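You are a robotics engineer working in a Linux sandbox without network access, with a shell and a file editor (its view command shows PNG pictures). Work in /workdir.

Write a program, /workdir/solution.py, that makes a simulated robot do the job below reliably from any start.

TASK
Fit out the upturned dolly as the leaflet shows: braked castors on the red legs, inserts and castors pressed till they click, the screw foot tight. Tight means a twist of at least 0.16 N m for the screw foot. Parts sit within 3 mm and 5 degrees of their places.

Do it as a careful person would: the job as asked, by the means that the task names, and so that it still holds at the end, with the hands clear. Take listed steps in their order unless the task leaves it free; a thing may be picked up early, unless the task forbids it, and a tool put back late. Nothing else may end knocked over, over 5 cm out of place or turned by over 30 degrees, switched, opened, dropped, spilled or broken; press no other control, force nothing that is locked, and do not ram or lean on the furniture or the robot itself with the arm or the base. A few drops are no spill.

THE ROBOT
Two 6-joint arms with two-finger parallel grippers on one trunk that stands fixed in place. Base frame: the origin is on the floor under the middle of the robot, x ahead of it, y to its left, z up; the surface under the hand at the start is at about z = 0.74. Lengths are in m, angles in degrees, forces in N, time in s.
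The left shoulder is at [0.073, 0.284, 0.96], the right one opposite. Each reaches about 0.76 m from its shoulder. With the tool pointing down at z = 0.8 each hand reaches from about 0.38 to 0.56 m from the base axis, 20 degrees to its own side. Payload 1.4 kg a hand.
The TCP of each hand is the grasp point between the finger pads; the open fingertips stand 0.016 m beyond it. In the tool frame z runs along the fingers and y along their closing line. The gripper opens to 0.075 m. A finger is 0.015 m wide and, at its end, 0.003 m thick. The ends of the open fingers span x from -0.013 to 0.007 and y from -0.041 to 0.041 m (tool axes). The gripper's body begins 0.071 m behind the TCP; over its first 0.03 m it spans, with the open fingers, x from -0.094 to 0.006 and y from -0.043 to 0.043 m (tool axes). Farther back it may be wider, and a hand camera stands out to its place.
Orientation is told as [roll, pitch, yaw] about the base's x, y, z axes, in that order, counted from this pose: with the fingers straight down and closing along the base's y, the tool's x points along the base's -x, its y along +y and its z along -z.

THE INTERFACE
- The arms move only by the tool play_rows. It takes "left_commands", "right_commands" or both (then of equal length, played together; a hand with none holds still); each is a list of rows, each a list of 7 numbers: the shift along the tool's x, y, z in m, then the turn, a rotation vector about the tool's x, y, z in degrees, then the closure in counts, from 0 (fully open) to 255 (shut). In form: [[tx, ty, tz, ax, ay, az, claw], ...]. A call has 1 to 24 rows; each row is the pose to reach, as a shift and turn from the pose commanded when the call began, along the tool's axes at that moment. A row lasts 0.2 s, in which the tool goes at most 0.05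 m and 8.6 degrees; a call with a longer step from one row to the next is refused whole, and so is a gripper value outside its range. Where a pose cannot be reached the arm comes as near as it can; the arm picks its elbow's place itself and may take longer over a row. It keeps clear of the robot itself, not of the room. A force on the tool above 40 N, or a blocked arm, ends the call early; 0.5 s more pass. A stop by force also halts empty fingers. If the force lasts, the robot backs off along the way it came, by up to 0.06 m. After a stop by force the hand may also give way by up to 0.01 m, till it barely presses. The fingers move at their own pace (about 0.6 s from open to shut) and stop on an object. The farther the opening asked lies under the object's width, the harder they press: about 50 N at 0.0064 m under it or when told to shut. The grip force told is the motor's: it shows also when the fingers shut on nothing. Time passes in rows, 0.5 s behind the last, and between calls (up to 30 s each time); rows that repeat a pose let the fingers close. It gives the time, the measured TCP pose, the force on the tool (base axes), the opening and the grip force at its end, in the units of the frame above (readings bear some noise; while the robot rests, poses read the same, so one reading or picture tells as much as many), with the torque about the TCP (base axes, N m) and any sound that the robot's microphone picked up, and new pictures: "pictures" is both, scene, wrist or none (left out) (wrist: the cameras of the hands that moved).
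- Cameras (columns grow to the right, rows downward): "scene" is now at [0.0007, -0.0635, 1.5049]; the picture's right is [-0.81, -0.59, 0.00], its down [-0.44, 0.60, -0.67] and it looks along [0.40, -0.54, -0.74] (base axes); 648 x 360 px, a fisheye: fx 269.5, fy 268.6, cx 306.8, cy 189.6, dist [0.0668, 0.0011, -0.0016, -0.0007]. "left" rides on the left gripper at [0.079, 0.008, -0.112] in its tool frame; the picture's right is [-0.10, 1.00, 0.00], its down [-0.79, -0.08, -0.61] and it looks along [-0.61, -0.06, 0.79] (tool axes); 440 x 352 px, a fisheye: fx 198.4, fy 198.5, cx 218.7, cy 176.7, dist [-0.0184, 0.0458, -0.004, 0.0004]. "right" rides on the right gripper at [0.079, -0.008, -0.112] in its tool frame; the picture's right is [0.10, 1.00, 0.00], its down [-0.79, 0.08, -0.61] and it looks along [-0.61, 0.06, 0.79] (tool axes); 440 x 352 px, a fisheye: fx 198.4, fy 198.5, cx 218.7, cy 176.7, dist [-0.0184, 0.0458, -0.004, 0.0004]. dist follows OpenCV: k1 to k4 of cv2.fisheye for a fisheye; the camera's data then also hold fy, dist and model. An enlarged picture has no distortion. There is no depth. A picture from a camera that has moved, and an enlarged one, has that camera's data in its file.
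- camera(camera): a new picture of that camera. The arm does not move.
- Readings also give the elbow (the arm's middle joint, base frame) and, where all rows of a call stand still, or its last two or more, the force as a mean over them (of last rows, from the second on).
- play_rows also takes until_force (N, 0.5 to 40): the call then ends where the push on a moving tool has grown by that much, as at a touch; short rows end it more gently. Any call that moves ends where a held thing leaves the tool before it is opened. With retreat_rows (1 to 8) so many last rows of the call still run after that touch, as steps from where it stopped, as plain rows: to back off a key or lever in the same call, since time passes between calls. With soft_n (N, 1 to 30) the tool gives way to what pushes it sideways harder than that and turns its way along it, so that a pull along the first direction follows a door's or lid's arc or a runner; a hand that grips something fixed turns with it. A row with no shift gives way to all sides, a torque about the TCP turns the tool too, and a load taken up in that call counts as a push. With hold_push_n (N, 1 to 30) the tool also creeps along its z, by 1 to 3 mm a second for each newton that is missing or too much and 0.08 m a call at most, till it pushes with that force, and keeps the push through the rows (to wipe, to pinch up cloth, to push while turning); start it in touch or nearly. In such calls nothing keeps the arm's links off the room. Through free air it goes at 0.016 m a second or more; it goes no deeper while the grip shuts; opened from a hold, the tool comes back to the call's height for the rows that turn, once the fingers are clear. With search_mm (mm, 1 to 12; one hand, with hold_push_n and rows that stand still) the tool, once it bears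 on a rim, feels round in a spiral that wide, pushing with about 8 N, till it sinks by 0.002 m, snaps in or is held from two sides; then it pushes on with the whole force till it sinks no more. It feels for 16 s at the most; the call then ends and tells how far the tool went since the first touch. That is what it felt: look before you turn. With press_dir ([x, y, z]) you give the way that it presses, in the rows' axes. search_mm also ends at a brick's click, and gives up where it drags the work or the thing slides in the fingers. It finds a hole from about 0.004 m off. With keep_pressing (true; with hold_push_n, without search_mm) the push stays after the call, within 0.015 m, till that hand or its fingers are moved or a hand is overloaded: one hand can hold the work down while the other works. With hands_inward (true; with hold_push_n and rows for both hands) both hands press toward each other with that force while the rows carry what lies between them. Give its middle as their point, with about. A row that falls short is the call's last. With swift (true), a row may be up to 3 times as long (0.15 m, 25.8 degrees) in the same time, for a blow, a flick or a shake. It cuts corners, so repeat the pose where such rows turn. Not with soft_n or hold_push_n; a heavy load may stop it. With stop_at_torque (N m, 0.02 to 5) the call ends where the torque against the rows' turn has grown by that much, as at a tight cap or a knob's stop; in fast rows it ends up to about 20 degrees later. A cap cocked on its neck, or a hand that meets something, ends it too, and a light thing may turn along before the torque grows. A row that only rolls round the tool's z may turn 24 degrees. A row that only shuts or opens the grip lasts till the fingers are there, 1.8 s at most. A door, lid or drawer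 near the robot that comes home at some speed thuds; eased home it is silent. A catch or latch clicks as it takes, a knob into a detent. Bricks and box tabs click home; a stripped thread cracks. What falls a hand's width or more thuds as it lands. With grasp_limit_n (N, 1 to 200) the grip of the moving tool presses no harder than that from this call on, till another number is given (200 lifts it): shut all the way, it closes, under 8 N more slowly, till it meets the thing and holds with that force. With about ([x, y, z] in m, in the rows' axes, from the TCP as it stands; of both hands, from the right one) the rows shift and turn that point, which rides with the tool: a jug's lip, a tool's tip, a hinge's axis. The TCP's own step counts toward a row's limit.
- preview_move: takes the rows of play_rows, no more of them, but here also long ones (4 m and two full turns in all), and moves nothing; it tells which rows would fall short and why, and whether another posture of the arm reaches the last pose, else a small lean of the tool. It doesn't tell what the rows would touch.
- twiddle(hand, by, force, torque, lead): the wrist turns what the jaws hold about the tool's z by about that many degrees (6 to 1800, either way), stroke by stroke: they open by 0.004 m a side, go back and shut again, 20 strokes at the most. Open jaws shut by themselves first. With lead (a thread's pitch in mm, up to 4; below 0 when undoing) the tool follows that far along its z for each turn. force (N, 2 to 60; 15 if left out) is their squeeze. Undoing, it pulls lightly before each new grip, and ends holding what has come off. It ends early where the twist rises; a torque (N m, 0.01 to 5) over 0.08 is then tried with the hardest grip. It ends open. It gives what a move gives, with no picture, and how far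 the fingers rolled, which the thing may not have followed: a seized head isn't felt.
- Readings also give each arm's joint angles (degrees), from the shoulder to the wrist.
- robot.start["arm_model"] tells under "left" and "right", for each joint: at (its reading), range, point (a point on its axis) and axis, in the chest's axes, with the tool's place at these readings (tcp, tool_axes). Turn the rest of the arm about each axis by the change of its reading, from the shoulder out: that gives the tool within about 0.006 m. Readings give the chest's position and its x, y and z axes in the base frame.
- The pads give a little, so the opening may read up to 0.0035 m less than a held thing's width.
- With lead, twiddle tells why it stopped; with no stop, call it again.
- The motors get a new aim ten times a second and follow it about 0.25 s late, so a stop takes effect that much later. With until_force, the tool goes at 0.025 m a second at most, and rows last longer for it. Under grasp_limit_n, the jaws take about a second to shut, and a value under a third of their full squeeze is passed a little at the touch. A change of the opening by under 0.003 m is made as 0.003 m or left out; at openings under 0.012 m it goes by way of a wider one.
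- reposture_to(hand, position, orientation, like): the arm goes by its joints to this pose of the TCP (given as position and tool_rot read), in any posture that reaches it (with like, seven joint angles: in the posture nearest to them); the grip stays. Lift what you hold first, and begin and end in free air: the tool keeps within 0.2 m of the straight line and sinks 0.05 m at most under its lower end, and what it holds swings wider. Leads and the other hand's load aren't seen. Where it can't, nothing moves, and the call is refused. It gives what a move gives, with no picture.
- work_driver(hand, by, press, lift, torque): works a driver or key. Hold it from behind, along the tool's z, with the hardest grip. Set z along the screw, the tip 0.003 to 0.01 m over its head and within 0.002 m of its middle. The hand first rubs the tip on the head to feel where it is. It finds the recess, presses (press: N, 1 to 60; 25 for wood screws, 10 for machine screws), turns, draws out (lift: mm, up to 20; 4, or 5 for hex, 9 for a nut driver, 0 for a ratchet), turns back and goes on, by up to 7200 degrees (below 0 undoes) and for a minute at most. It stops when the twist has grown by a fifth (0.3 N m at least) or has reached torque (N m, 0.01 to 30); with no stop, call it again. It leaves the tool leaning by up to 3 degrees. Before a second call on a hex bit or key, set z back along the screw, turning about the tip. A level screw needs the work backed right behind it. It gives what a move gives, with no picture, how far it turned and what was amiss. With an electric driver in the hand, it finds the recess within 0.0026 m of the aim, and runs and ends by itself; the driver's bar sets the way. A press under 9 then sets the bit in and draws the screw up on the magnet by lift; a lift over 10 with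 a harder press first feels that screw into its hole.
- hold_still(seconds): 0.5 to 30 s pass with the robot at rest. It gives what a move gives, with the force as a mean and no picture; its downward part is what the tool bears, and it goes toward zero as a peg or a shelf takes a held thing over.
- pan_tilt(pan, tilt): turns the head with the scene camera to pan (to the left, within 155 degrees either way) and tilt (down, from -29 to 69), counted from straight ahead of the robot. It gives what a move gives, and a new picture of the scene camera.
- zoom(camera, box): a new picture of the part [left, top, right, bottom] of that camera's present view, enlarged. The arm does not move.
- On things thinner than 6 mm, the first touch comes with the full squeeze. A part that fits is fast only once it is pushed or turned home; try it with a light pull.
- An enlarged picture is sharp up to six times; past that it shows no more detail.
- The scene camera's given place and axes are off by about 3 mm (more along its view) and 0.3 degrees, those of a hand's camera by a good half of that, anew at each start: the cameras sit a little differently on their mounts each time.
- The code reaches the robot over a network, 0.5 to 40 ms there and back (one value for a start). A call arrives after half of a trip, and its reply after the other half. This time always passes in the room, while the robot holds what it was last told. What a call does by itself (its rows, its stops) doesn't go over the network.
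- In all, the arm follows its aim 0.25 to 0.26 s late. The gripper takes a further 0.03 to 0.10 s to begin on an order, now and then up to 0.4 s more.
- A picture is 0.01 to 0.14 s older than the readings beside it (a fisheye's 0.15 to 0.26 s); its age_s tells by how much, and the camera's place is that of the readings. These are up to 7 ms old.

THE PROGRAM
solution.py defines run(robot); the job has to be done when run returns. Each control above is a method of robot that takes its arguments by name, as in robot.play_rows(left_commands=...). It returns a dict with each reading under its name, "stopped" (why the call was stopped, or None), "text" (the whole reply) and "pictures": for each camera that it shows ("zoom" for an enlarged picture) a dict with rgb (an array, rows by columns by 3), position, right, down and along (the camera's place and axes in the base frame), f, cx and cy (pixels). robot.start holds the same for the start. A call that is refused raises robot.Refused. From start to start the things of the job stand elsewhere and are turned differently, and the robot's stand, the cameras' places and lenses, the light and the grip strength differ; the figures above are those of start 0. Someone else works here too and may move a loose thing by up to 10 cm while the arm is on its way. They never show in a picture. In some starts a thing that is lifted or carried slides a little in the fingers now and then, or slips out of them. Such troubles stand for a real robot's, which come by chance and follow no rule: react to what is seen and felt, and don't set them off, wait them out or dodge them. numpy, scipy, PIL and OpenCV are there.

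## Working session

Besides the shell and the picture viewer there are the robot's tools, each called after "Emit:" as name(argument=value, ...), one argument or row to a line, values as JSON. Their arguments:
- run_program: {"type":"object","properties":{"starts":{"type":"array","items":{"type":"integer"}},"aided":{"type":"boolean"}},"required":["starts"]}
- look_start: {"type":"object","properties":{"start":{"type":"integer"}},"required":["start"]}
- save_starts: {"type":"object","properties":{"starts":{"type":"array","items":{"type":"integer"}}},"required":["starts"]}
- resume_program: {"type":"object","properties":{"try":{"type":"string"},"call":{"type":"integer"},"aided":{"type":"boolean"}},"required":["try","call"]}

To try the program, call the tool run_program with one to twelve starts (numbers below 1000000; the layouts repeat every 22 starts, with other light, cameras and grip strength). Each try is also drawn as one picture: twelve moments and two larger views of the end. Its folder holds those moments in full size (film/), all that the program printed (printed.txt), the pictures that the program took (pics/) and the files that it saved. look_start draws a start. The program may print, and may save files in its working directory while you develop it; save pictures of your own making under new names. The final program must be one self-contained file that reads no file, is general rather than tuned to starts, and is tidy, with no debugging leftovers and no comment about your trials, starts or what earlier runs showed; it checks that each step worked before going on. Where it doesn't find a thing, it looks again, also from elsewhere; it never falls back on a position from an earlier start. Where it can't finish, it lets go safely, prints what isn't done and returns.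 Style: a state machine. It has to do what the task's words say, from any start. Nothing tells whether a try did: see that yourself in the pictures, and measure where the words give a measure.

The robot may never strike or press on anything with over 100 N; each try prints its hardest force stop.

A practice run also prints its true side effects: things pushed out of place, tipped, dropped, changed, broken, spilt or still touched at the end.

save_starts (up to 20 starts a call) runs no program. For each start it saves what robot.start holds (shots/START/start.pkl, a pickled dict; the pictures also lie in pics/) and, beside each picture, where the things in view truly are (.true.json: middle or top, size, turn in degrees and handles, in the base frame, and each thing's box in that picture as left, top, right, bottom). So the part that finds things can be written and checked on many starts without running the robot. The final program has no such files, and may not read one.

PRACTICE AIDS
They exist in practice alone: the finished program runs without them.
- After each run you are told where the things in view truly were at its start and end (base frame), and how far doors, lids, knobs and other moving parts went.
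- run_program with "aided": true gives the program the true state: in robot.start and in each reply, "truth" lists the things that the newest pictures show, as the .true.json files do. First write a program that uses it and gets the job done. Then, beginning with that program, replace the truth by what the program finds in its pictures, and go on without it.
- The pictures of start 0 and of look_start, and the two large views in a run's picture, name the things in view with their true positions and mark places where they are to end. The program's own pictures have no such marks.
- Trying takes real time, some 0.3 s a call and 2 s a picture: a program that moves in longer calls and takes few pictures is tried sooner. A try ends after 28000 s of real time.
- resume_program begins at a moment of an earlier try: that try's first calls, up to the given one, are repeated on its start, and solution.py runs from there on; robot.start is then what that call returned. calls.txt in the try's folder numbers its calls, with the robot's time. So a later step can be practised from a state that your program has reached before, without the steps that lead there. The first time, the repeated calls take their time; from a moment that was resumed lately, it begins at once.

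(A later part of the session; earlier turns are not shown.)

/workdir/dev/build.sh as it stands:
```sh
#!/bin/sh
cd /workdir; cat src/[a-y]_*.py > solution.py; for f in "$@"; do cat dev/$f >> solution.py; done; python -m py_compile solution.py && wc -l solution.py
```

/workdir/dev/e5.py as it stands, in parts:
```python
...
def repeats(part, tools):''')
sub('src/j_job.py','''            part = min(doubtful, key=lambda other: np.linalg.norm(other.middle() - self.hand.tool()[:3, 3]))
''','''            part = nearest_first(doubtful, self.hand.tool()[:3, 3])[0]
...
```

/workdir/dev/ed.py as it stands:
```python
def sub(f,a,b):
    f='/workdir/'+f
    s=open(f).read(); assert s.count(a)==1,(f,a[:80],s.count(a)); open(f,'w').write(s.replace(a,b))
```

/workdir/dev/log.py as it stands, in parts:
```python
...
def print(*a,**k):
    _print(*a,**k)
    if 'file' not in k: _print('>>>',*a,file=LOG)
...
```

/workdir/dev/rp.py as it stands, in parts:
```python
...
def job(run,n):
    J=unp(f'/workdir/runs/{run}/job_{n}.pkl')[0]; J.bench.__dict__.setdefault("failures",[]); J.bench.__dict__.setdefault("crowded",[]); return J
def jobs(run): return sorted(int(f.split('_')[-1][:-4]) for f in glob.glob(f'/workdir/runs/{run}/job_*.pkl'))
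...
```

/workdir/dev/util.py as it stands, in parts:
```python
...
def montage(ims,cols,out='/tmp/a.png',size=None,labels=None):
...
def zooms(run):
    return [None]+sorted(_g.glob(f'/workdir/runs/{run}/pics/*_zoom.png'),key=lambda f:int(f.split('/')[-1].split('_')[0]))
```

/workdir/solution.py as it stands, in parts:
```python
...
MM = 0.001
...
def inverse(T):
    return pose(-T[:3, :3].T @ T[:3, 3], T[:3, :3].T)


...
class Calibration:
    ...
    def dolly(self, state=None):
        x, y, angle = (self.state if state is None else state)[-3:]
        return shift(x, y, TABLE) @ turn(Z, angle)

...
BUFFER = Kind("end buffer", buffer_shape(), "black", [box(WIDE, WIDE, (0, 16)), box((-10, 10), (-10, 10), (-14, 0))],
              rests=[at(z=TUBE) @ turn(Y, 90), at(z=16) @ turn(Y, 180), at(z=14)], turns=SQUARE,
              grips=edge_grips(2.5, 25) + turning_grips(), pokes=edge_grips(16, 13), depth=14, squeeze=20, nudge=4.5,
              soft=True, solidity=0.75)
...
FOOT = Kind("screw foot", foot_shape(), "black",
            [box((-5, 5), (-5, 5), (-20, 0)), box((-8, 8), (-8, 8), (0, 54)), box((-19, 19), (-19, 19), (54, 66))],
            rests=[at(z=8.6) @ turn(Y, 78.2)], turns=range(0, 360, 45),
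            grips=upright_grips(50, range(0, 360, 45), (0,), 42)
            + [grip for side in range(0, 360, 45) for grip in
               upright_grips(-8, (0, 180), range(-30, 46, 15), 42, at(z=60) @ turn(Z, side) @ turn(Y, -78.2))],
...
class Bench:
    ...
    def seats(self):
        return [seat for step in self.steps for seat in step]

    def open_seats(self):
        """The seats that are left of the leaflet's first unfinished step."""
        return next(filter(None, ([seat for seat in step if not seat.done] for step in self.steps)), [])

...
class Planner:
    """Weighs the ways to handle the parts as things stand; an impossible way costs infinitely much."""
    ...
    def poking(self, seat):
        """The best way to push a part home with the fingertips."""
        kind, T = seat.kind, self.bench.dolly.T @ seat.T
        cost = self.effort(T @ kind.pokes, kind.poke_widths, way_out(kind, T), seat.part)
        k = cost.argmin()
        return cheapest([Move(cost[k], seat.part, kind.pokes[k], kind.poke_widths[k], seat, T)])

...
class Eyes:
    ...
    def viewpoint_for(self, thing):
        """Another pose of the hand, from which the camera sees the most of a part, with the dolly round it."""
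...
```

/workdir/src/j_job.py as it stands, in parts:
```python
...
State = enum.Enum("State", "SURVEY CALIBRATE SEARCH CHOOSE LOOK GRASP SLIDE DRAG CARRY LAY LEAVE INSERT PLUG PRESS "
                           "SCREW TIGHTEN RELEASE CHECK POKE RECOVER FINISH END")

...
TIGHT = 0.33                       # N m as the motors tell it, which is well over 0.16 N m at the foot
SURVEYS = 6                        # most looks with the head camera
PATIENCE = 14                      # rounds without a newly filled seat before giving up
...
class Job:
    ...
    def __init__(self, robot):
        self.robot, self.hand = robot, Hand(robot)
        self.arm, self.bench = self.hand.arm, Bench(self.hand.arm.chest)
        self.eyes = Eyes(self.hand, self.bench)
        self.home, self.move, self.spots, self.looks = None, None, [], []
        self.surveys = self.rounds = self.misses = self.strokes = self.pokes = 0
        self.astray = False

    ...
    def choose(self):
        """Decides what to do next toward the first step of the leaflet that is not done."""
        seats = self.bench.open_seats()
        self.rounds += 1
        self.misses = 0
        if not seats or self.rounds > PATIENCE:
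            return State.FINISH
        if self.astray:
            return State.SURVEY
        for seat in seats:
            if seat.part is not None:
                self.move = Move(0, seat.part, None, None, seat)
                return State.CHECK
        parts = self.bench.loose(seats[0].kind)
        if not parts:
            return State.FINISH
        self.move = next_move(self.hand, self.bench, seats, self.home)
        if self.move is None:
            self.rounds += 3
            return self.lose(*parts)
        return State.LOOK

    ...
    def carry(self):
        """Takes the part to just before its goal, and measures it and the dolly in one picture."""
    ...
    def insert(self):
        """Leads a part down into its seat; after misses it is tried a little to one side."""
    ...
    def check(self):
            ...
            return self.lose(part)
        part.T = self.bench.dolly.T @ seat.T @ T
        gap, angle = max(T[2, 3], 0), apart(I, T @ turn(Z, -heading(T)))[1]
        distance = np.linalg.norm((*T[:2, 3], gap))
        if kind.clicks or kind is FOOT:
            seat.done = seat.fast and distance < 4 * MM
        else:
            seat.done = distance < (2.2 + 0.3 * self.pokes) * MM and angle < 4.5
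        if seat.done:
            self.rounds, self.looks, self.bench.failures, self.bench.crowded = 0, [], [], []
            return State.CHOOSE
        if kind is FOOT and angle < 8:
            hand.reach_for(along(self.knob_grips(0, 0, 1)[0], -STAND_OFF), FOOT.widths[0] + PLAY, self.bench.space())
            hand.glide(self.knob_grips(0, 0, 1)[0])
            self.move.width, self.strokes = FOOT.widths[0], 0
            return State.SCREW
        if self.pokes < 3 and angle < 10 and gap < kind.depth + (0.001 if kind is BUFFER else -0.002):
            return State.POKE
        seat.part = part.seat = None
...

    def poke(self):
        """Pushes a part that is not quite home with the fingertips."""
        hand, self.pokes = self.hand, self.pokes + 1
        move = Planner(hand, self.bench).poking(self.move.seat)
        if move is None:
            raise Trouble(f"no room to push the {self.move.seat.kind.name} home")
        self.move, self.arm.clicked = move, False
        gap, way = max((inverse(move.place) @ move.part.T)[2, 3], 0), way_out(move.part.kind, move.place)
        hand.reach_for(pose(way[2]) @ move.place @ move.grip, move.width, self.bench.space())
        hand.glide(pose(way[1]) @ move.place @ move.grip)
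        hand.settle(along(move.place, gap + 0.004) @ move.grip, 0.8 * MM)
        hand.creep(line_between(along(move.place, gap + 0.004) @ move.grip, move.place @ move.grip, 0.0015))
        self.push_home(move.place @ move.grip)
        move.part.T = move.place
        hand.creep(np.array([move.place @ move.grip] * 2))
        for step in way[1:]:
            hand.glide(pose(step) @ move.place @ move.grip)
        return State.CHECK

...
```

View /workdir/runs/047_start70/film.png

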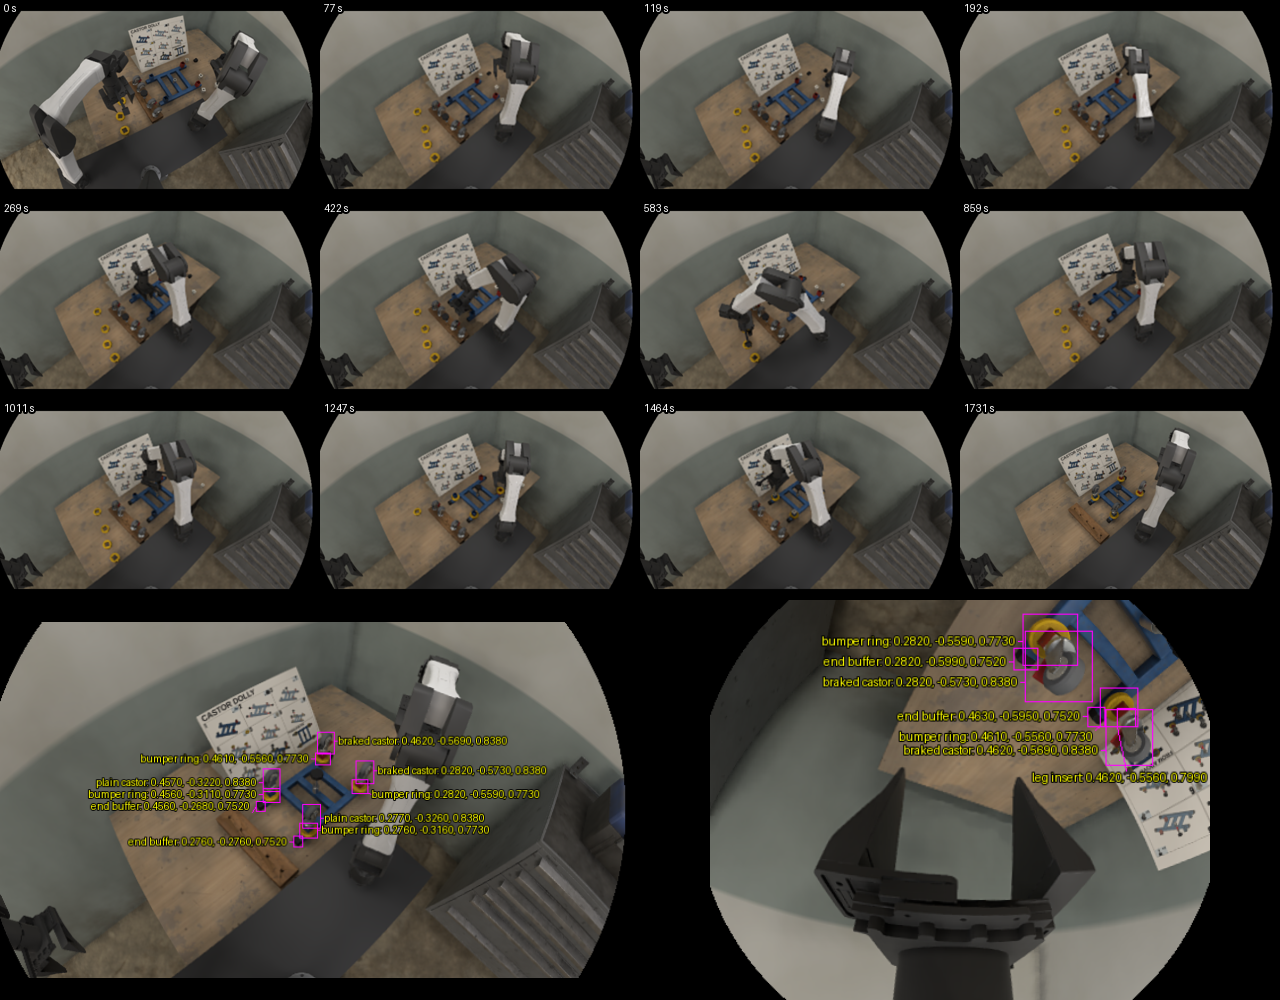

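```bash
cd /workdir; cat dev/show.py | head -30; for s in 70 59; do ls runs/047_start$s/pics/*.png | wc -l; awk '$4=="zoom"||$4=="pan_tilt"{printf "%s:%d ", $1,$2}' runs/047_start$s/calls.txt; echo; done; ls runs/047_start70/pics | head -8; cat src/i_eyes.py | sed -n '/def seated/,/^$/p;/def viewpoint_for/,/^$/p;/def find_dolly/,/^$/p'
```

```text
import sys,os
from util import *
Zs=zooms(sys.argv[1]); ns=[int(a) for a in sys.argv[2:]]
if os.path.exists('/tmp/a.png'): os.remove('/tmp/a.png')
ims=[(255*(np.array(Image.open(Zs[n]).convert('RGB'))/255.)**.7).astype(np.uint8) for n in ns]
montage(ims,3 if len(ns)>4 or len(ns)==3 else 2,size=500 if len(ns)>4 or len(ns)==3 else 640,labels=ns)
152
4:7 5:7 6:7 7:7 9:30 11:34 14:40 16:44 19:50 21:55 23:64 26:78 28:85 32:91 35:103 37:105 42:117 50:131 52:134 59:149 61:152 78:179 81:185 83:188 94:208 96:210 110:231 113:238 125:258 129:275 131:278 137:289 139:291 148:312 150:315 157:331 159:333 175:360 179:368 181:370 187:382 196:397 198:400 208:423 210:425 214:440 223:458 225:461 233:475 242:491 244:494 252:516 256:530 258:532 265:542 267:544 276:570 279:583 281:586 288:596 291:603 294:623 296:625 303:645 307:662 309:664 316:676 318:678 325:697 329:711 331:713 339:726 341:729 349:750 351:752 353:756 373:791 385:820 388:825 390:827 398:847 407:860 414:878 421:896 428:914 435:933 442:951 449:969 456:987 463:1005 470:1024 477:1042 484:1060 497:1079 501:1094 503:1096 512:1115 527:1138 531:1152 533:1154 544:1180 556:1199 560:1210 562:1212 570:1232 573:1236 588:1259 592:1272 594:1274 600:1288 602:1290 610:1304 612:1306 623:1328 640:1354 643:1360 645:1364 647:1390 649:1392 657:1409 667:1423 670:1431 672:1433 679:1449 689:1463 691:1469 693:1471 699:1482 710:1498 712:1502 714:1504 722:1519 738:1544 741:1551 743:1554 749:1566 760:1583 762:1587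 764:1590 770:1600 783:1621 785:1625 787:1628 796:1646 810:1668 813:1675 815:1678 826:1699 842:1724 
216
4:7 5:7 6:7 7:7 9:32 11:36 14:42 16:46 19:52 21:57 23:69 25:79 27:91 29:98 32:105 34:107 41:122 43:125 58:148 60:154 62:156 73:176 81:193 83:196 90:210 98:227 100:230 106:244 108:246 124:272 126:277 138:296 141:304 143:307 149:319 151:321 160:337 162:339 168:355 170:357 172:359 188:386 199:407 202:417 205:423 207:456 209:488 211:522 213:554 216:590 219:626 222:663 224:695 226:727 229:768 230:768 231:768 232:768 235:794 237:826 239:859 241:892 243:922 245:955 247:988 249:1021 251:1053 254:1088 255:1088 256:1088 257:1088 260:1120 262:1140 264:1172 267:1206 269:1238 271:1269 273:1301 275:1334 277:1360 280:1399 281:1399 282:1399 283:1400 286:1424 288:1457 290:1488 292:1518 294:1547 296:1579 298:1613 300:1645 302:1677 305:1715 306:1715 307:1715 308:1715 311:1742 313:1770 317:1791 319:1794 330:1815 339:1832 341:1835 350:1854 352:1858 367:1884 370:1890 373:1897 375:1902 378:1909 380:1941 382:1972 384:2001 386:2030 389:2057 392:2089 395:2122 397:2150 399:2177 402:2212 403:2212 404:2212 405:2212 408:2235 410:2265 412:2293 414:2325 416:2351 418:2381 420:2409 424:2427 426:2431 429:2435 432:2438 434:2440 441:2457 449:2479 451:2481 454:2496 456:2498 462:2513 469:2524 471:2526 481:2549 483:2552 499:2578 503:2587 505:2589 512:2607 522:2626 529:2644 536:2663 543:2681 550:2699 557:2718 564:2736 571:2754 578:2772 585:2790 592:2808 610:2834 614:2846 616:2848 626:2870 642:2895 647:2911 649:2913 657:2931 672:2954 675:2962 677:2964 688:2991 704:3016 708:3033 710:3035 720:3055 728:3069 730:3071 737:3091 751:3112 754:3118 756:3120 763:3135 779:3160 782:3168 784:3170 795:3192 807:3210 810:3218 812:3220 821:3237 833:3255 835:3259 837:3261 846:3278 856:3293 860:3301 862:3304 871:3321 886:3344 888:3348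 890:3351 896:3362 910:3382 912:3387 914:3389 922:3407 935:3427 938:3433 940:3436 947:3450 963:3476 
000_left.json
000_left.png
000_right.json
000_right.png
000_scene.json
000_scene.png
005_scene.json
005_scene.png
    def find_dolly(self, view, q=None):
        """Fits the dolly in a view of the hand's camera and learns from it; gives the pose that this view shows."""
        model, dolly = self.model, self.bench.dolly
        q = self.hand.arm.q if q is None else q
        guess, view = model.dolly(), view.taken_from(model.camera(q))
        blockers = self.blockers(dolly) if q is self.hand.arm.q else hand_solids(model.tool(q), OPENING)
        model.put_dolly(guess, 0.25, 0.08)
        fit = fit_shape(DOLLY.shape, guess, [view], model.dolly_belief(q) / 9, (4, 2, 1, 0.6), blockers)
        if fit.expected < 30:
            return guess
        if not fit.good(0.62, 20):
            pushed = np.linalg.inv(belief((8, 8, 1), (0.1, 0.1, 3)))
            prior = np.linalg.inv(np.linalg.inv(model.dolly_belief(q) / 9) + pushed)
            start = slide_to_match(DOLLY.shape, guess, view, blockers, 25, 3)[1]
            fit = max(fit, fit_shape(DOLLY.shape, guess, [view], prior, (8, 5, 3, 2, 1, 0.6), blockers, start),
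                      key=lambda other: other.share)
            if not fit.good(0.5, 25):
                raise Astray("the dolly is not where it was")
        seen = inverse(view.camera) @ fit.T
        if model.surprise(q, seen, fit.information) > 40:
            model.put_dolly(guess, 6, 2)
        model.learn(q, seen, fit.information)
        self.bench.move_dolly(model.dolly())
        return model.camera(q) @ seen

    def seated(self, seat, view):
        """The pose of a seat's part in the frame of the seat, or None if it does not show there."""
        part, kind = seat.part, seat.kind
        dolly = self.find_dolly(view)
        view, home, blockers = view.taken_from(self.model.camera()), dolly @ seat.T, self.blockers(part)
        now = dolly @ inverse(self.bench.dolly.T) @ part.T
        guesses = [now @ turn(Z, yaw) for yaw in (0, 15, 30)] if kind is FOOT else [now]
        prior = belief((1, 1, 2), (1, 1, 0.7) if kind in (BUFFER, INSERT) else (2, 2, 8))
        fits = [fit_shape(kind.shape, T, [view], prior, (3, 2, 1, 0.6), blockers) for T in guesses]
        if not any(fit.good(0.66) for fit in fits):
            fits += [fit_shape(kind.shape, home @ shift(z=out), [view], belief(3, 8), (5, 3, 2, 1, 0.6), blockers)
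                     for out in np.arange(0, kind.depth + 0.004, 0.004)]
        if not any(fit.good(0.66) for fit in fits):
            for side, tilt in itertools.product(range(0, 360, 45), (12, 25)):
                cocked = home @ shift(z=kind.depth - 0.004) @ turn(Z, side) @ turn(X, tilt) @ turn(Z, -side)
                start = slide_to_match(kind.shape, cocked, view, blockers, 10, 1.5)[1]
                fits.append(fit_shape(kind.shape, cocked, [view], belief(5, 10), (5, 3, 2, 1, 0.6), blockers, start))
        fit = max(fits, key=lambda other: other.share * min(other.found, 40))
        return nearest_turn(kind, inverse(home) @ fit.T, I) if fit.good(0.5, 20) else None

    def viewpoint_for(self, thing):
        """Another pose of the hand, from which the camera sees the most of a part, with the dolly round it."""
        poses = self.hand.viewpoints(thing.middle(), 0.11, self.bench.space())[:40]
        poses = [T for T in poses if apart(T, self.hand.tool())[1] > 15 or apart(T, self.hand.tool())[0] > 0.03]
        lens, others = View(self.hand.robot.start["pictures"]["right"]), self.bench.solids(thing)
        shown = [len(thing.kind.shape.outline(thing.T, lens.taken_from(T @ self.model.mount()), others)[0]) - k / 2
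                 for k, T in enumerate(poses)]
        if not shown:
            raise Trouble(f"no free place to look at the {thing.kind.name} from")
        return poses[np.argmax(shown)]
```

```bash
cd /workdir/dev; python - <<'E'
from util import *
Z=zooms('047_start70'); print(list(Z)[60:100] if isinstance(Z,dict) else len(Z), list(Z.values())[60:63] if isinstance(Z,dict) else Z[60:63])
E
grep -n "def zooms" -A8 util.py; sed -n '340,392p' ../runs/047_start70/calls.txt | tr '\n' ';'; python show.py 047_start70 331 339 341 349 351 353 373 385 388
```

```text
149 ['/workdir/runs/047_start70/pics/332_zoom.png', '/workdir/runs/047_start70/pics/336_zoom.png', '/workdir/runs/047_start70/pics/338_zoom.png']
58:def zooms(run):
59-    return [None]+sorted(_g.glob(f'/workdir/runs/{run}/pics/*_zoom.png'),key=lambda f:int(f.split('/')[-1].split('_')[0]))
340 729.2 s play_rows;341 729.2 s zoom;342 731.4 s play_rows;343 733.1 s play_rows;344 734.8 s play_rows;345 737.7 s play_rows;346 739.9 s play_rows;347 746.8 s play_rows;348 750.4 s play_rows;349 750.4 s zoom;350 752.8 s play_rows;351 752.8 s zoom;352 756.1 s play_rows;353 756.1 s zoom;354 757.8 s play_rows;355 759.7 s play_rows;356 761.4 s play_rows;357 762.9 s play_rows;358 764.5 s play_rows;359 766.0 s play_rows;360 767.5 s play_rows;361 769.0 s play_rows;362 770.6 s play_rows;363 772.1 s play_rows;364 773.6 s play_rows;365 775.1 s play_rows;366 776.4 s play_rows;367 777.5 s play_rows;368 779.0 s play_rows;369 781.1 s play_rows;370 786.4 s play_rows;371 791.1 s play_rows;372 791.8 s play_rows;373 791.8 s zoom;374 794.0 s play_rows;375 798.8 s play_rows;376 803.1 s play_rows;377 805.0 s play_rows;378 807.0 s play_rows;379 809.7 s play_rows;380 811.0 s play_rows;381 812.0 s play_rows;382 813.6 s play_rows;383 815.5 s play_rows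;384 820.0 s play_rows;385 820.0 s zoom;386 823.8 s play_rows;387 825.3 s play_rows;388 825.3 s zoom;389 827.4 s play_rows;390 827.4 s zoom;391 829.6 s play_rows;392 831.3 s play_rows;Traceback (most recent call last):
  File "/workdir/dev/show.py", line 5, in <module>
    ims=[(255*(np.array(Image.open(Zs[n]).convert('RGB'))/255.)**.7).astype(np.uint8) for n in ns]
                                   ~~^^^
IndexError: list index out of range
```

View /tmp/a.png

```text
The path /tmp/a.png does not exist. Please provide a valid path.
```

```bash
cd /workdir/dev; cat > sh3.py <<'E'
import sys,glob
from util import *
run=sys.argv[1]; ns=[int(a) for a in sys.argv[2:]]
ims=[(255*(np.array(Image.open(f'/workdir/runs/{run}/pics/{n+1:03d}_zoom.png').convert('RGB'))/255.)**.7).astype(np.uint8) for n in ns]
montage(ims,4,size=400,labels=ns)
E
ls ../runs/047_start70/pics/*_zoom.png | sed 's/.*\///;s/_zoom.png//' | tr '\n' ' '
```

```text
006 007 008 011 013 017 020 024 026 029 033 036 041 045 048 054 064 067 075 078 097 101 103 116 118 134 138 151 156 158 165 167 177 179 187 189 207 211 213 220 229 232 243 245 249 259 261 270 279 281 290 295 297 304 306 316 320 322 329 332 336 338 345 350 352 359 361 369 373 375 383 385 394 396 398 419 432 435 437 445 455 462 469 477 484 491 499 506 513 521 528 535 549 553 555 564 580 584 586 597 610 614 616 624 627 643 647 649 655 657 665 667 679 696 699 701 704 706 714 724 727 729 736 747 749 751 757 768 770 772 780 797 800 802 808 819 821 823 829 842 845 847 856 870 873 875 886 903 
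```

```bash
cd /workdir/dev; sed -i 's/{n+1:03d}/{n:03d}/' sh3.py; python sh3.py 047_start70 359 361 369 373 375 383 385 394 396 398 419 432
```

```text
(no output)
```

View /tmp/a.png

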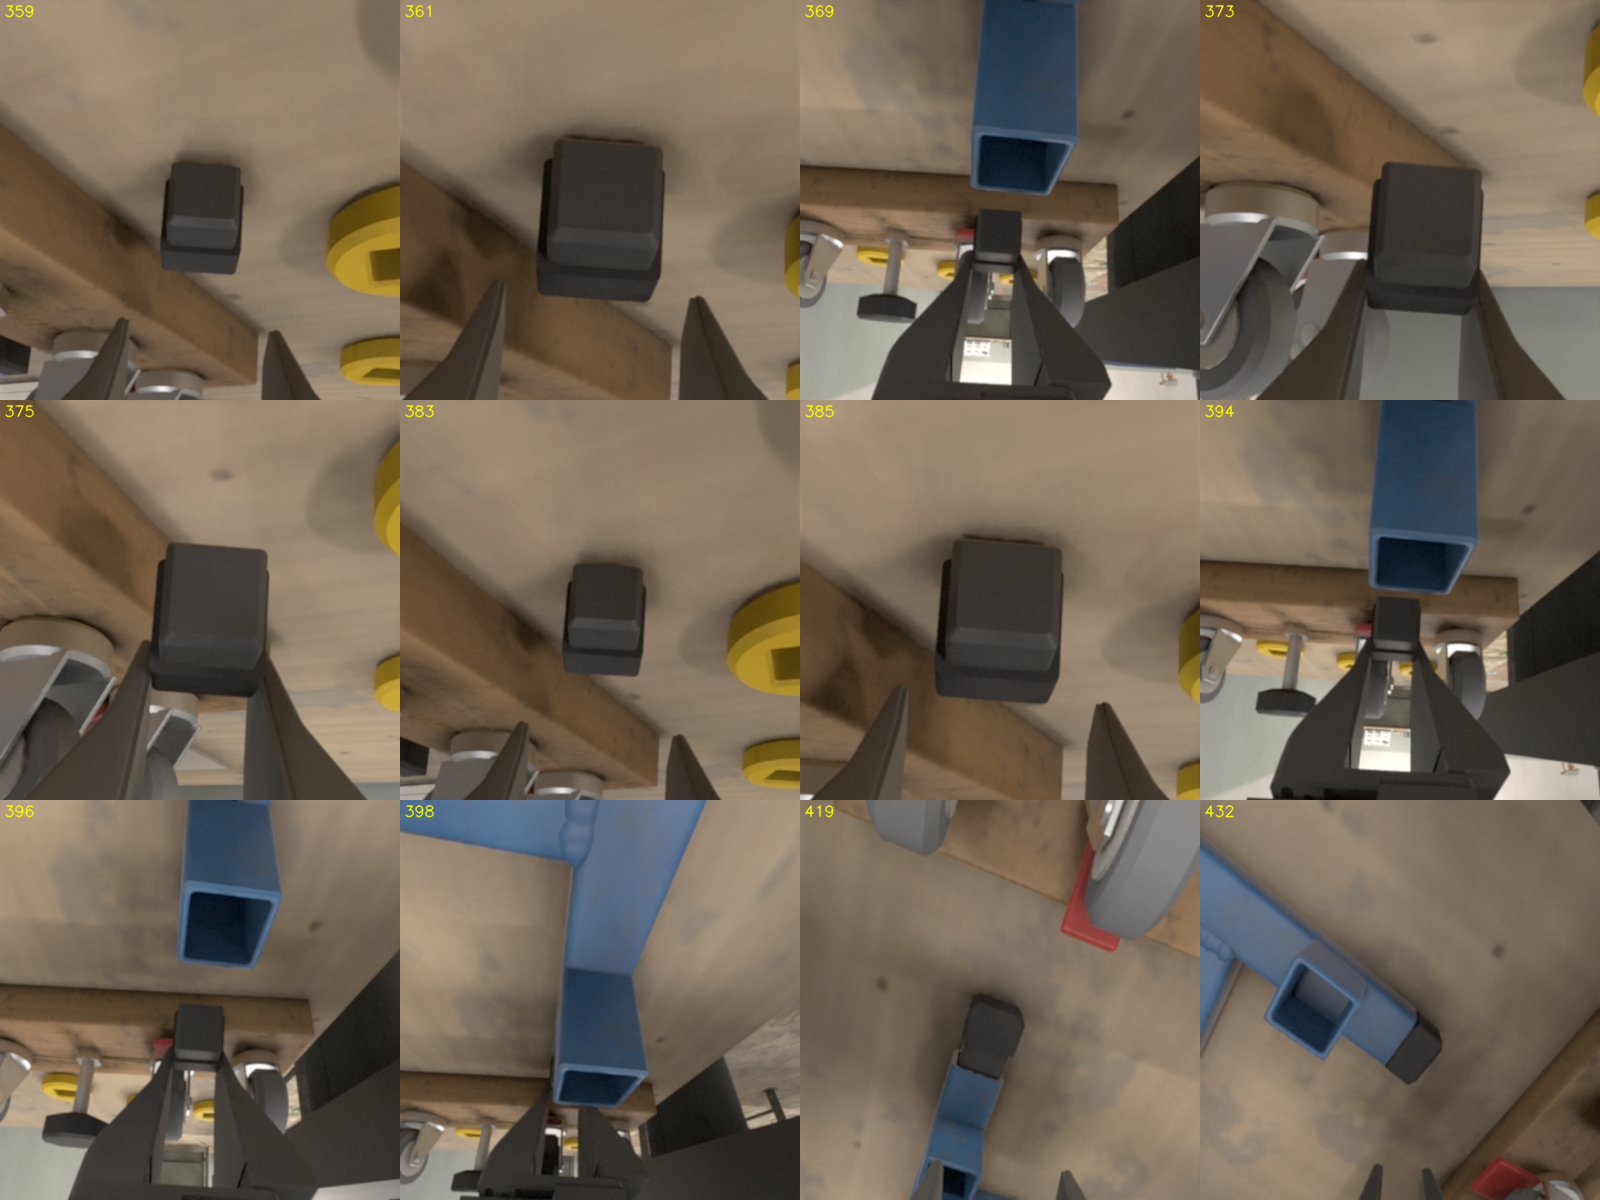

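```bash
cd /workdir/dev; python sh3.py 047_start70 187 207 211 213 220 229 232 243 445 455 564 586 597 610 624 627; sed -n '/^def fit_shape/,/^$/p' ../src/b_vision.py | head -40; grep -n "def open_seats" -A10 ../src/*.py; grep -n "def move_dolly" -A10 ../src/*.py
```

```text
def fit_shape(shape, guess, views, prior, reaches=(4, 2, 1, 0.6), blockers=(), start=None):
    """Pose of a shape from its edges in some views; reaches are the shrinking search widths in mm."""
    T = guess if start is None else start
    for reach in reaches:
        parts = [edge_system(shape, T, view, blockers, reach) for view in views]
        offsets, strength, slopes, scale = (np.concatenate(a) for a in zip(*parts))
        noise = np.hypot(0.3, 0.12 * scale)
        width = np.maximum(0.4 * reach * scale, 2.0 * noise)
        pull = to_step(inverse(T) @ guess)
        step = np.zeros(6)
        for k in range(6):
            misses = offsets - slopes @ step
            weights = strength / (1 + (misses / width / (2 if k == 0 else 1)) ** 2) ** 2 / (8 * noise ** 2)
            information = slopes.T @ (slopes * weights[:, None])
            step = np.linalg.solve(information + prior, slopes.T @ (weights * offsets) + prior @ pull)
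        T = T @ to_pose(step)
    misses = np.abs(offsets - slopes @ step)
    hits = (strength > 0.3) & (misses < np.maximum(1.0, 0.4 * scale))
    return Fit(T, information, int(hits.sum()), len(hits))

../src/e_space.py:71:    def open_seats(self):
../src/e_space.py-72-        """The seats that are left of the leaflet's first unfinished step."""
../src/e_space.py-73-        return next(filter(None, ([seat for seat in step if not seat.done] for step in self.steps)), [])
../src/e_space.py-74-
../src/e_space.py-75-    def of(self, kind):
../src/e_space.py-76-        return [thing for thing in self.things if thing.kind is kind]
../src/e_space.py-77-
../src/e_space.py-78-    def loose(self, *kinds):
../src/e_space.py-79-        return [thing for thing in self.things if thing.kind in (kinds or PARTS) and thing.seat is None]
../src/e_space.py-80-
../src/e_space.py-81-    def forget(self, things):
../src/e_space.py:89:    def move_dolly(self, T):
../src/e_space.py-90-        change = T @ inverse(self.dolly.T)
../src/e_space.py-91-        for thing in self.work():
../src/e_space.py-92-            thing.T = T if thing is self.dolly else change @ thing.T
../src/e_space.py-93-
../src/e_space.py-94-    def solids(self, *but):
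../src/e_space.py-95-        return [solid for thing in self.things if thing not in but for solid in thing.solids()]
../src/e_space.py-96-
../src/e_space.py-97-    def space(self, *but, table=True):
../src/e_space.py-98-        return Space([thing for thing in self.things + [self.trunk] if thing not in but], table)
```

View /tmp/a.png

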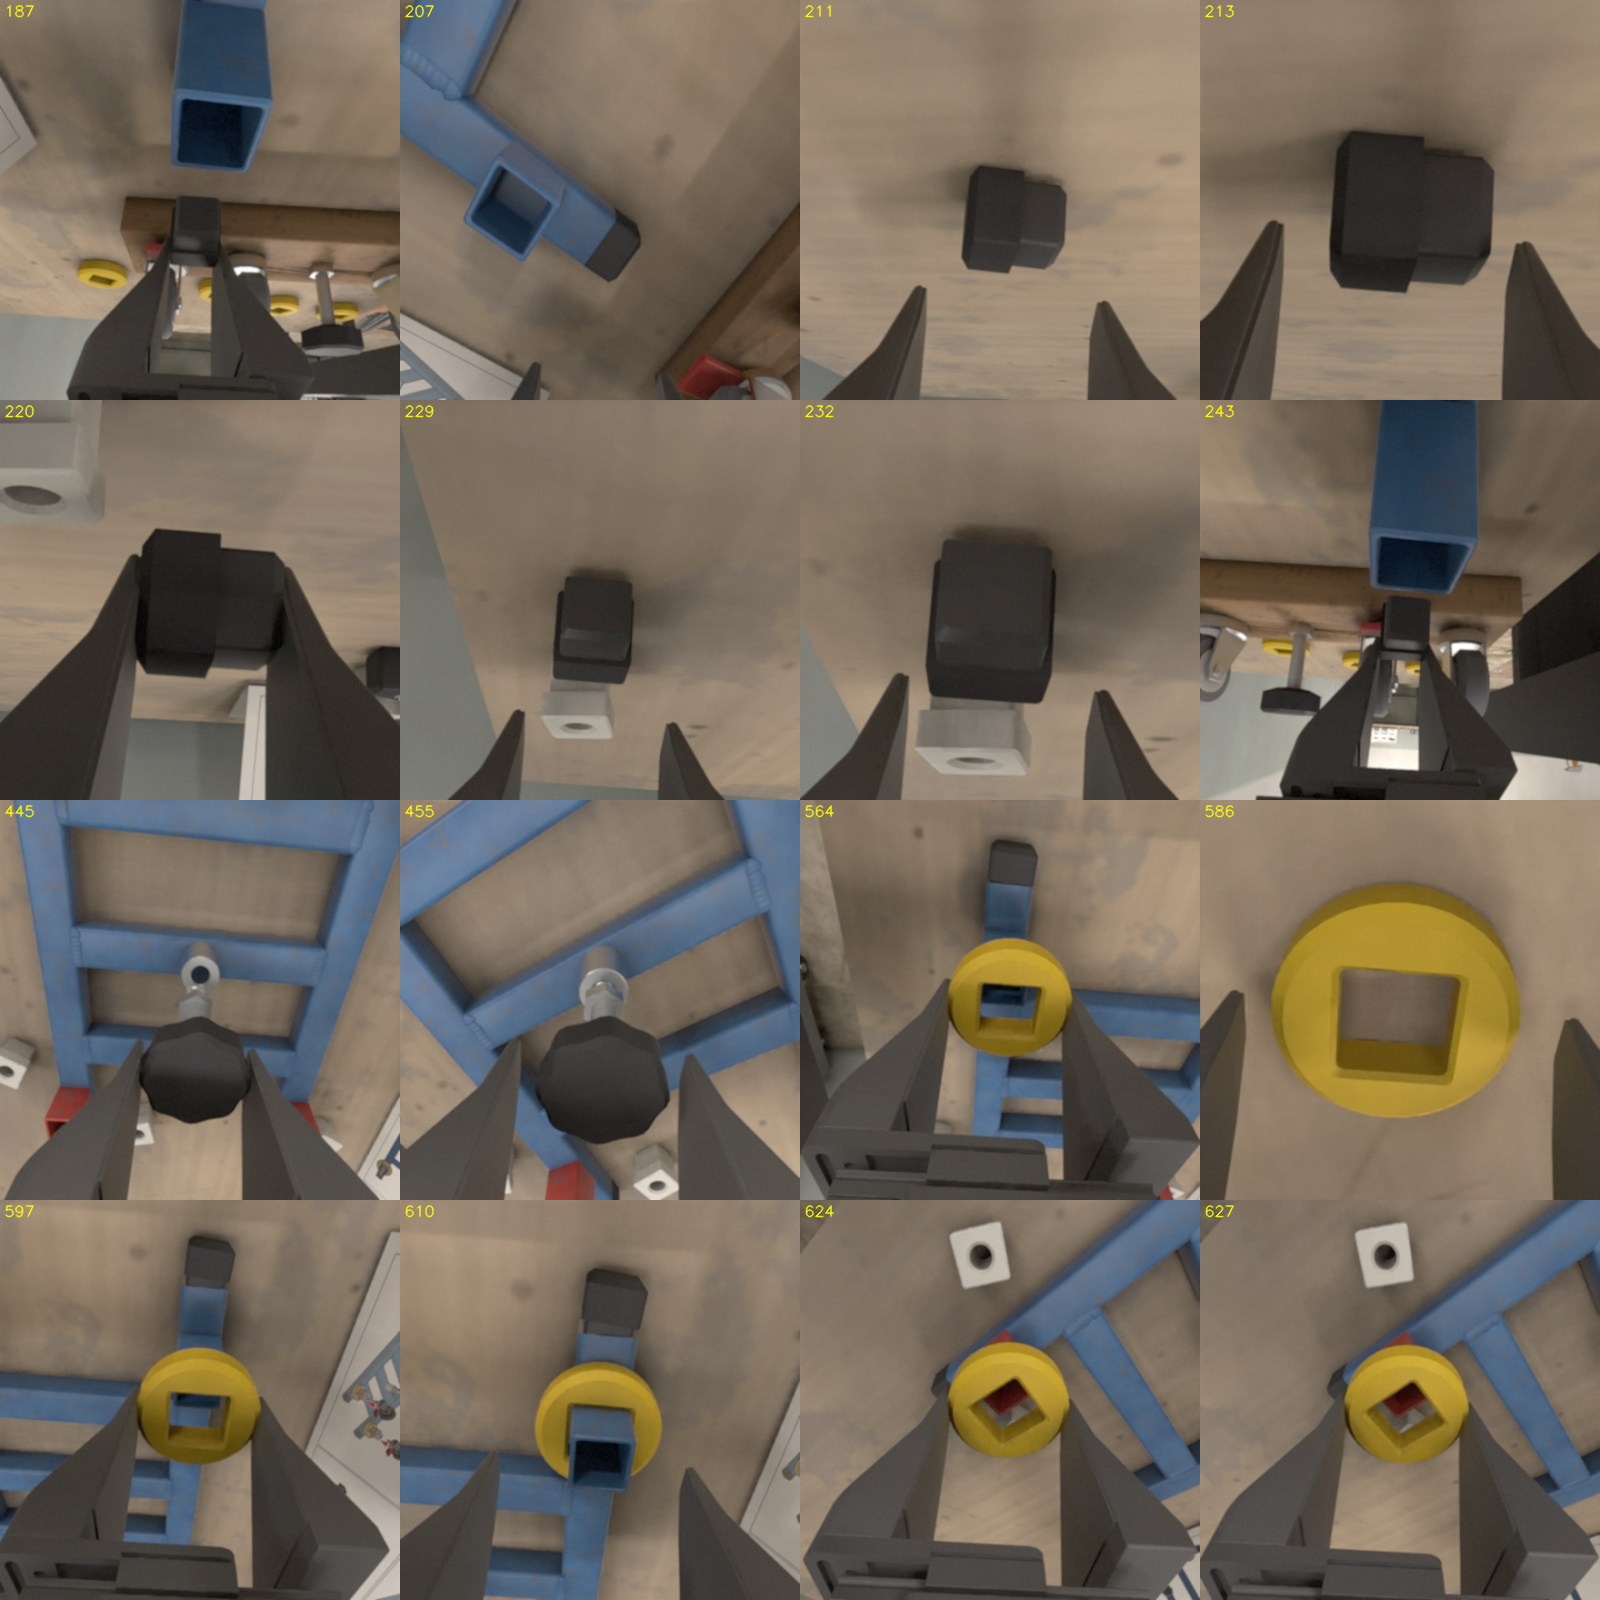

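```bash
cd /workdir; python - <<'E'
import sys; sys.path.insert(0,'dev')
from ed import sub
f='src/j_job.py'
sub(f,'RELEASE CHECK POKE RECOVER','RELEASE CHECK REVIEW POKE RECOVER')
sub(f,'''SURVEYS = 6  ''','''REVIEWS = 3                        # most times that the fitted buffers are looked over again
SURVEYS = 6  ''')
sub(f,'''        self.surveys = self.rounds = self.misses = self.strokes = self.pokes = 0
''','''        self.reviews = []    # where the dolly stood at each review
        self.surveys = self.rounds = self.misses = self.strokes = self.pokes = 0
''')
sub(f,'''        self.misses = 0
        if not seats or self.rounds > PATIENCE:
''','''        self.misses = 0
        if (not seats or seats[0].kind is FOOT and seats[0].part is None) and self.review_due():
            return State.REVIEW
        if not seats or self.rounds > PATIENCE:
''')
sub(f,'''        if seat.done:
            self.rounds, self.looks, self.bench.failures, self.bench.crowded = 0, [], [], []
''','''        if seat.done:
            self.rounds, self.pokes, self.looks, self.bench.failures, self.bench.crowded = 0, 0, [], [], []
''')
sub(f,'''    def poke(self):
''','''    def review_due(self):
        """Whether the buffers have not been looked over yet, or the dolly has shifted since."""
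        ends = np.array([seat.T[:3, 3] for seat in self.bench.seats() if seat.kind is BUFFER])
        shifts = [np.abs(carry(inverse(T) @ self.bench.dolly.T, ends) - ends)[:, 0].max() for T in self.reviews]
        return not shifts or shifts[-1] > 3 * MM and len(shifts) < REVIEWS

    def review(self):
        """Has the buffers checked anew: they sit loosely, and stay behind on the table when the dolly shifts."""
        self.reviews.append(self.bench.dolly.T)
        for seat in self.bench.seats():
            seat.done &= seat.kind is not BUFFER
        return State.CHOOSE

    def poke(self):
''')
E
dev/build.sh; python dev/lint.py; awk 'length>120' solution.py; cd dev; cat > w12.py <<'E'
from rp import *
for st in sys.argv[1:]:
    run=f'045_start{st}'; ns=jobs(run); out=[]; T0=None
    for n in ns:
        J=job(run,n); s=J.bench.open_seats()
        if s and s[0].kind is BUFFER: continue
        ends=np.array([seat.T[:3,3] for seat in J.bench.seats() if seat.kind is BUFFER])
        if T0 is None: T0=J.bench.dolly.T; J0=J
        out.append('%.1f'%(1e3*np.abs(carry(inverse(T0)@J.bench.dolly.T,ends)-ends)[:,0].max()))
    print(st,' '.join(out))
    if T0 is None: continue
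    for name,K in (('before foot',J0),('end',J)):
        K.reviews=[]; K.hand.part=None; r=[]
        for seat in K.bench.seats():
            if seat.kind is BUFFER:
                t0=time.time()
                try: K.eyes.viewpoint_for(seat.part); v='view'
                except Trouble: v='NOVIEW'
                m=Planner(K.hand,K.bench).poking(seat); r.append('%s/%s/%.0fs'%(v,m and round(m.cost),time.time()-t0))
        print('   ',name,K.review_due(),r)
K=J0; K.reviews=[]; K.rounds=0; print(K.choose(), K.review(), K.choose(), K.move.seat.where, K.review_due(), [s.done for s in K.bench.seats()][:6], K.bench.seats()[0].done.__class__)
E
timeout 100 python w12.py 20 21 63 > /tmp/wa.txt 2>&1 & timeout 100 python w12.py 49 50 53 > /tmp/wb.txt 2>&1; wait; cat /tmp/wa.txt /tmp/wb.txt
```

```text
2508 solution.py
once: ['check', 'choose', 'grasp', 'plug', 'poke', 'press', 'recover', 'release', 'survey', 'tighten']
undefined: ['trouble']
attr never read set()
20 0.0 1.3 1.2 1.1 1.3 1.3 1.8 1.4 1.9 1.7 1.2 1.1 1.5 1.5 1.2
    before foot True ['view/0/0s', 'view/20/0s', 'view/112/0s', 'view/54/0s']
    end True ['view/None/0s', 'view/None/0s', 'view/None/0s', 'view/None/0s']
21 0.0 0.0 1.1 1.1 1.1 0.9 0.9 0.9 1.2 0.3 0.6 0.6 0.2 0.3 0.4 0.4 0.4 0.8
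    before foot True ['view/15/0s', 'view/30/0s', 'view/30/0s', 'view/30/0s']
    end True ['view/None/0s', 'view/None/0s', 'view/78/0s', 'view/None/0s']
63 0.0 0.6 0.5 0.2 0.1 0.1 0.4 0.3 0.4 0.3 0.2 0.4 0.1 0.2 0.3
    before foot True ['view/0/1s', 'view/20/1s', 'view/24/1s', 'view/30/0s']
    end True ['view/None/0s', 'view/None/0s', 'view/83/0s', 'view/None/0s']
State.REVIEW State.CHOOSE State.CHECK red corner 1 False [np.False_, np.False_, np.False_, np.False_, False, False] <class 'numpy.bool'>
49 0.0 0.2 0.1 0.5 0.5 0.5 0.2 0.6 0.6 0.9 0.8 0.7 0.2 0.3 0.3
    before foot True ['view/62/0s', 'view/23/0s', 'view/55/0s', 'view/88/0s']
    end True ['view/None/0s', 'view/None/0s', 'view/None/0s', 'view/None/0s']
50 0.0 0.4 0.2 0.6 0.7 0.7 0.8 0.3 0.4 0.3 0.3 0.2 0.1 0.4 0.4 0.2
    before foot True ['view/0/0s', 'view/34/0s', 'view/39/0s', 'view/20/0s']
    end True ['view/None/0s', 'view/None/0s', 'view/None/0s', 'view/68/0s']
53 0.0 0.2 0.2 1.1 1.1 1.3 1.3 1.0 0.5 0.7 0.4 0.2 0.3 0.6 0.7 0.9
    before foot True ['view/29/0s', 'view/21/0s', 'view/33/0s', 'view/23/0s']
    end True ['view/None/0s', 'view/None/0s', 'view/None/0s', 'view/None/0s']
State.REVIEW State.CHOOSE State.CHECK red corner 1 False [np.False_, np.False_, np.False_, np.False_, False, False] <class 'numpy.bool'>
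```

```bash
cd /workdir; python - <<'E'
import sys; sys.path.insert(0,'dev')
from ed import sub
f='src/j_job.py'
sub(f,'''        if (not seats or seats[0].kind is FOOT and seats[0].part is None) and self.review_due():
            return State.REVIEW
        if not seats or self.rounds > PATIENCE:
            return State.FINISH
        if self.astray:
            return State.SURVEY
''','''        if not seats or self.rounds > PATIENCE:
            return State.FINISH
        if self.astray:
            return State.SURVEY
        if seats[0].kind is FOOT and seats[0].part is None and self.review_due():
            return State.REVIEW
''')
sub(f,'shifts[-1] > 3 * MM and len(shifts) < REVIEWS','(shifts[-1] > 2.5 * MM and len(shifts) < REVIEWS)')
E
dev/build.sh; grep -h -i -B1 -A1 "seated" runs/045_start20/log.txt | head -12; grep -h -i "seated" runs/045_start*/log.txt | grep -i buffer | cut -c1-120 | head -70
```

```text
2508 solution.py
   dolly #16 67/0.89 x1 [ 0.26 -0.17  0.01] local [-0.97 -0.24  1.62]
   seated #16 end buffer 69/1.00 x1 [ 0.73  0.41  0.5  -0.11  0.1   0.55] 
CHOOSE t=127 call=58 
--
   dolly #24 58/1.00 x1 [-0.11  0.02  0.01] local [-0.22  0.13 -0.1 ]
   seated #24 end buffer 68/1.00 x1 [ 0.66 -0.09  0.77 -0.14 -0.15  0.31] 
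CHOOSE t=206 call=101 
--
   dolly #31 62/1.00 x1 [-0.19 -0.23  0.09] local [-0.57  0.1   0.02]
   seated #31 end buffer 67/1.00 x1 [-0.74  0.33  0.22  0.04 -0.06 -0.47] 
CHOOSE t=291 call=145 
--
   seated #16 end buffer 69/1.00 x1 [ 0.73  0.41  0.5  -0.11  0.1   0.55] 
   seated #24 end buffer 68/1.00 x1 [ 0.66 -0.09  0.77 -0.14 -0.15  0.31] 
   seated #31 end buffer 67/1.00 x1 [-0.74  0.33  0.22  0.04 -0.06 -0.47] 
   seated #56 end buffer 61/1.00 x1 [-0.66  0.31  0.24 -0.03 -0.1  -0.52] 
   seated #17 end buffer 68/1.00 x1 [ 0.67 -0.26  0.48 -0.03 -0.13  0.36] 
   seated #25 end buffer 68/1.00 x1 [ 0.62  0.44  0.94 -0.24  0.04  0.44] 
   seated #33 end buffer 68/1.00 x1 [-0.72  0.38  0.11  0.01 -0.12 -0.54] 
   seated #41 end buffer 68/1.00 x1 [-0.72  0.41 -0.04 -0.15 -0.16 -0.5 ] 
   seated #34 end buffer 67/1.00 x1 [ 0.65 -0.21  0.88 -0.08 -0.09  0.33] 
   seated #39 end buffer 67/0.99 x1 [ 0.71 -0.07  0.44 -0.18  0.08  0.47] 
   seated #49 end buffer 67/1.00 x1 [-0.69  0.34  0.22 -0.11 -0.02 -0.5 ] 
   seated #57 end buffer 68/1.00 x1 [-0.76 -0.03  0.08  0.22 -0.11 -0.49] 
   seated #17 end buffer 67/0.99 x1 [ 0.78 -0.02  0.22 -0.25  0.09  0.54] 
   seated #28 end buffer 68/1.00 x1 [ 0.6   0.41  0.4  -0.36  0.03  0.48] 
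   seated #39 end buffer 64/0.97 x1 [-0.72  0.42 -0.06 -0.3  -0.13 -0.5 ] 
   seated #44 end buffer 64/0.98 x1 [-0.67 -0.11  0.04  0.05 -0.15 -0.51] 
   seated #19 end buffer 67/1.00 x1 [ 0.74  0.35  0.33 -0.23  0.14  0.54] 
   seated #30 end buffer 68/1.00 x1 [ 0.58  0.41  0.35 -0.21 -0.07  0.4 ] 
   seated #40 end buffer 66/0.99 x1 [-0.73  0.25 -0.16  0.02 -0.13 -0.52] 
   seated #48 end buffer 68/1.00 x1 [-0.75  0.42  0.15 -0.12 -0.17 -0.57] 
   seated #17 end buffer 69/1.00 x1 [ 0.74  0.02  0.94 -0.17 -0.08  0.44] 
   seated #28 end buffer 67/1.00 x1 [ 0.62  0.47  0.73 -0.2   0.04  0.49] 
   seated #37 end buffer 65/0.98 x1 [-0.68  0.43  0.55 -0.22 -0.16 -0.55] 
   seated #46 end buffer 67/1.00 x1 [-0.71  0.51  0.2  -0.35 -0.3  -0.64] 
   seated #41 end buffer 68/1.00 x1 [ 0.57  0.34  0.47 -0.21 -0.14  0.37] 
   seated #52 end buffer 67/1.00 x1 [ 0.65  0.01  0.26 -0.08  0.07  0.47] 
   seated #59 end buffer 66/0.99 x1 [-0.77 -0.16  0.07 -0.07 -0.08 -0.48] 
   seated #68 end buffer 69/1.00 x1 [-0.65  0.47  2.19 -0.41 -0.2  -0.52] 
   seated #69 end buffer 65/0.98 x1 [-0.7   0.43  0.05 -0.2  -0.12 -0.48] 
   seated #20 end buffer 68/1.00 x1 [ 0.7   0.41  1.02 -0.11  0.07  0.55] 
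   seated #29 end buffer 68/1.00 x1 [ 0.74 -0.18  0.89 -0.15 -0.16  0.4 ] 
   seated #40 end buffer 93/0.95 x1 [-1.24 -0.25  9.    0.74 -0.02 -0.67] 
   seated #41 end buffer 65/0.98 x1 [-0.77  0.41 -0.32 -0.18 -0.2  -0.62] 
   seated #49 end buffer 66/0.99 x1 [-0.74  0.5   0.17 -0.2  -0.15 -0.59] 
   seated #16 end buffer 66/0.99 x1 [ 0.73  0.26  0.08 -0.2   0.02  0.53] 
   seated #25 end buffer 67/1.00 x1 [ 0.66  0.01  0.74 -0.22  0.03  0.45] 
   seated #35 end buffer 66/0.99 x1 [-0.72 -0.24  0.27  0.28 -0.09 -0.6 ] 
   seated #43 end buffer 65/0.97 x1 [-0.63 -0.08  0.49  0.55 -0.11 -0.54] 
   seated #17 end buffer 67/0.99 x1 [ 0.75 -0.09  0.61 -0.05  0.04  0.57] 
   seated #25 end buffer 68/1.00 x1 [ 0.66  0.17  0.59 -0.18 -0.01  0.43] 
   seated #52 end buffer 66/0.97 x1 [-0.75  0.51  0.06 -0.14 -0.12 -0.6 ] 
   seated #18 end buffer 69/1.00 x1 [ 0.73 -0.27  0.61 -0.03 -0.16  0.36] 
   seated #28 end buffer 68/1.00 x1 [ 0.65  0.41  0.47 -0.16  0.05  0.45] 
   seated #39 end buffer 68/1.00 x1 [-0.63  0.4   1.02 -0.2  -0.12 -0.53] 
   seated #47 end buffer 67/1.00 x1 [-0.7   0.42  0.43 -0.23 -0.08 -0.54] 
   seated #25 end buffer 67/1.00 x1 [ 0.49  0.33  0.55 -0.25 -0.12  0.35] 
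   seated #33 end buffer 66/0.99 x1 [ 0.75 -0.08  0.41 -0.18  0.02  0.49] 
   seated #43 end buffer 66/1.00 x1 [-0.72  0.43  0.32 -0.3  -0.12 -0.59] 
   seated #52 end buffer 66/1.00 x1 [-0.67  0.45  0.25 -0.12 -0.23 -0.6 ] 
```

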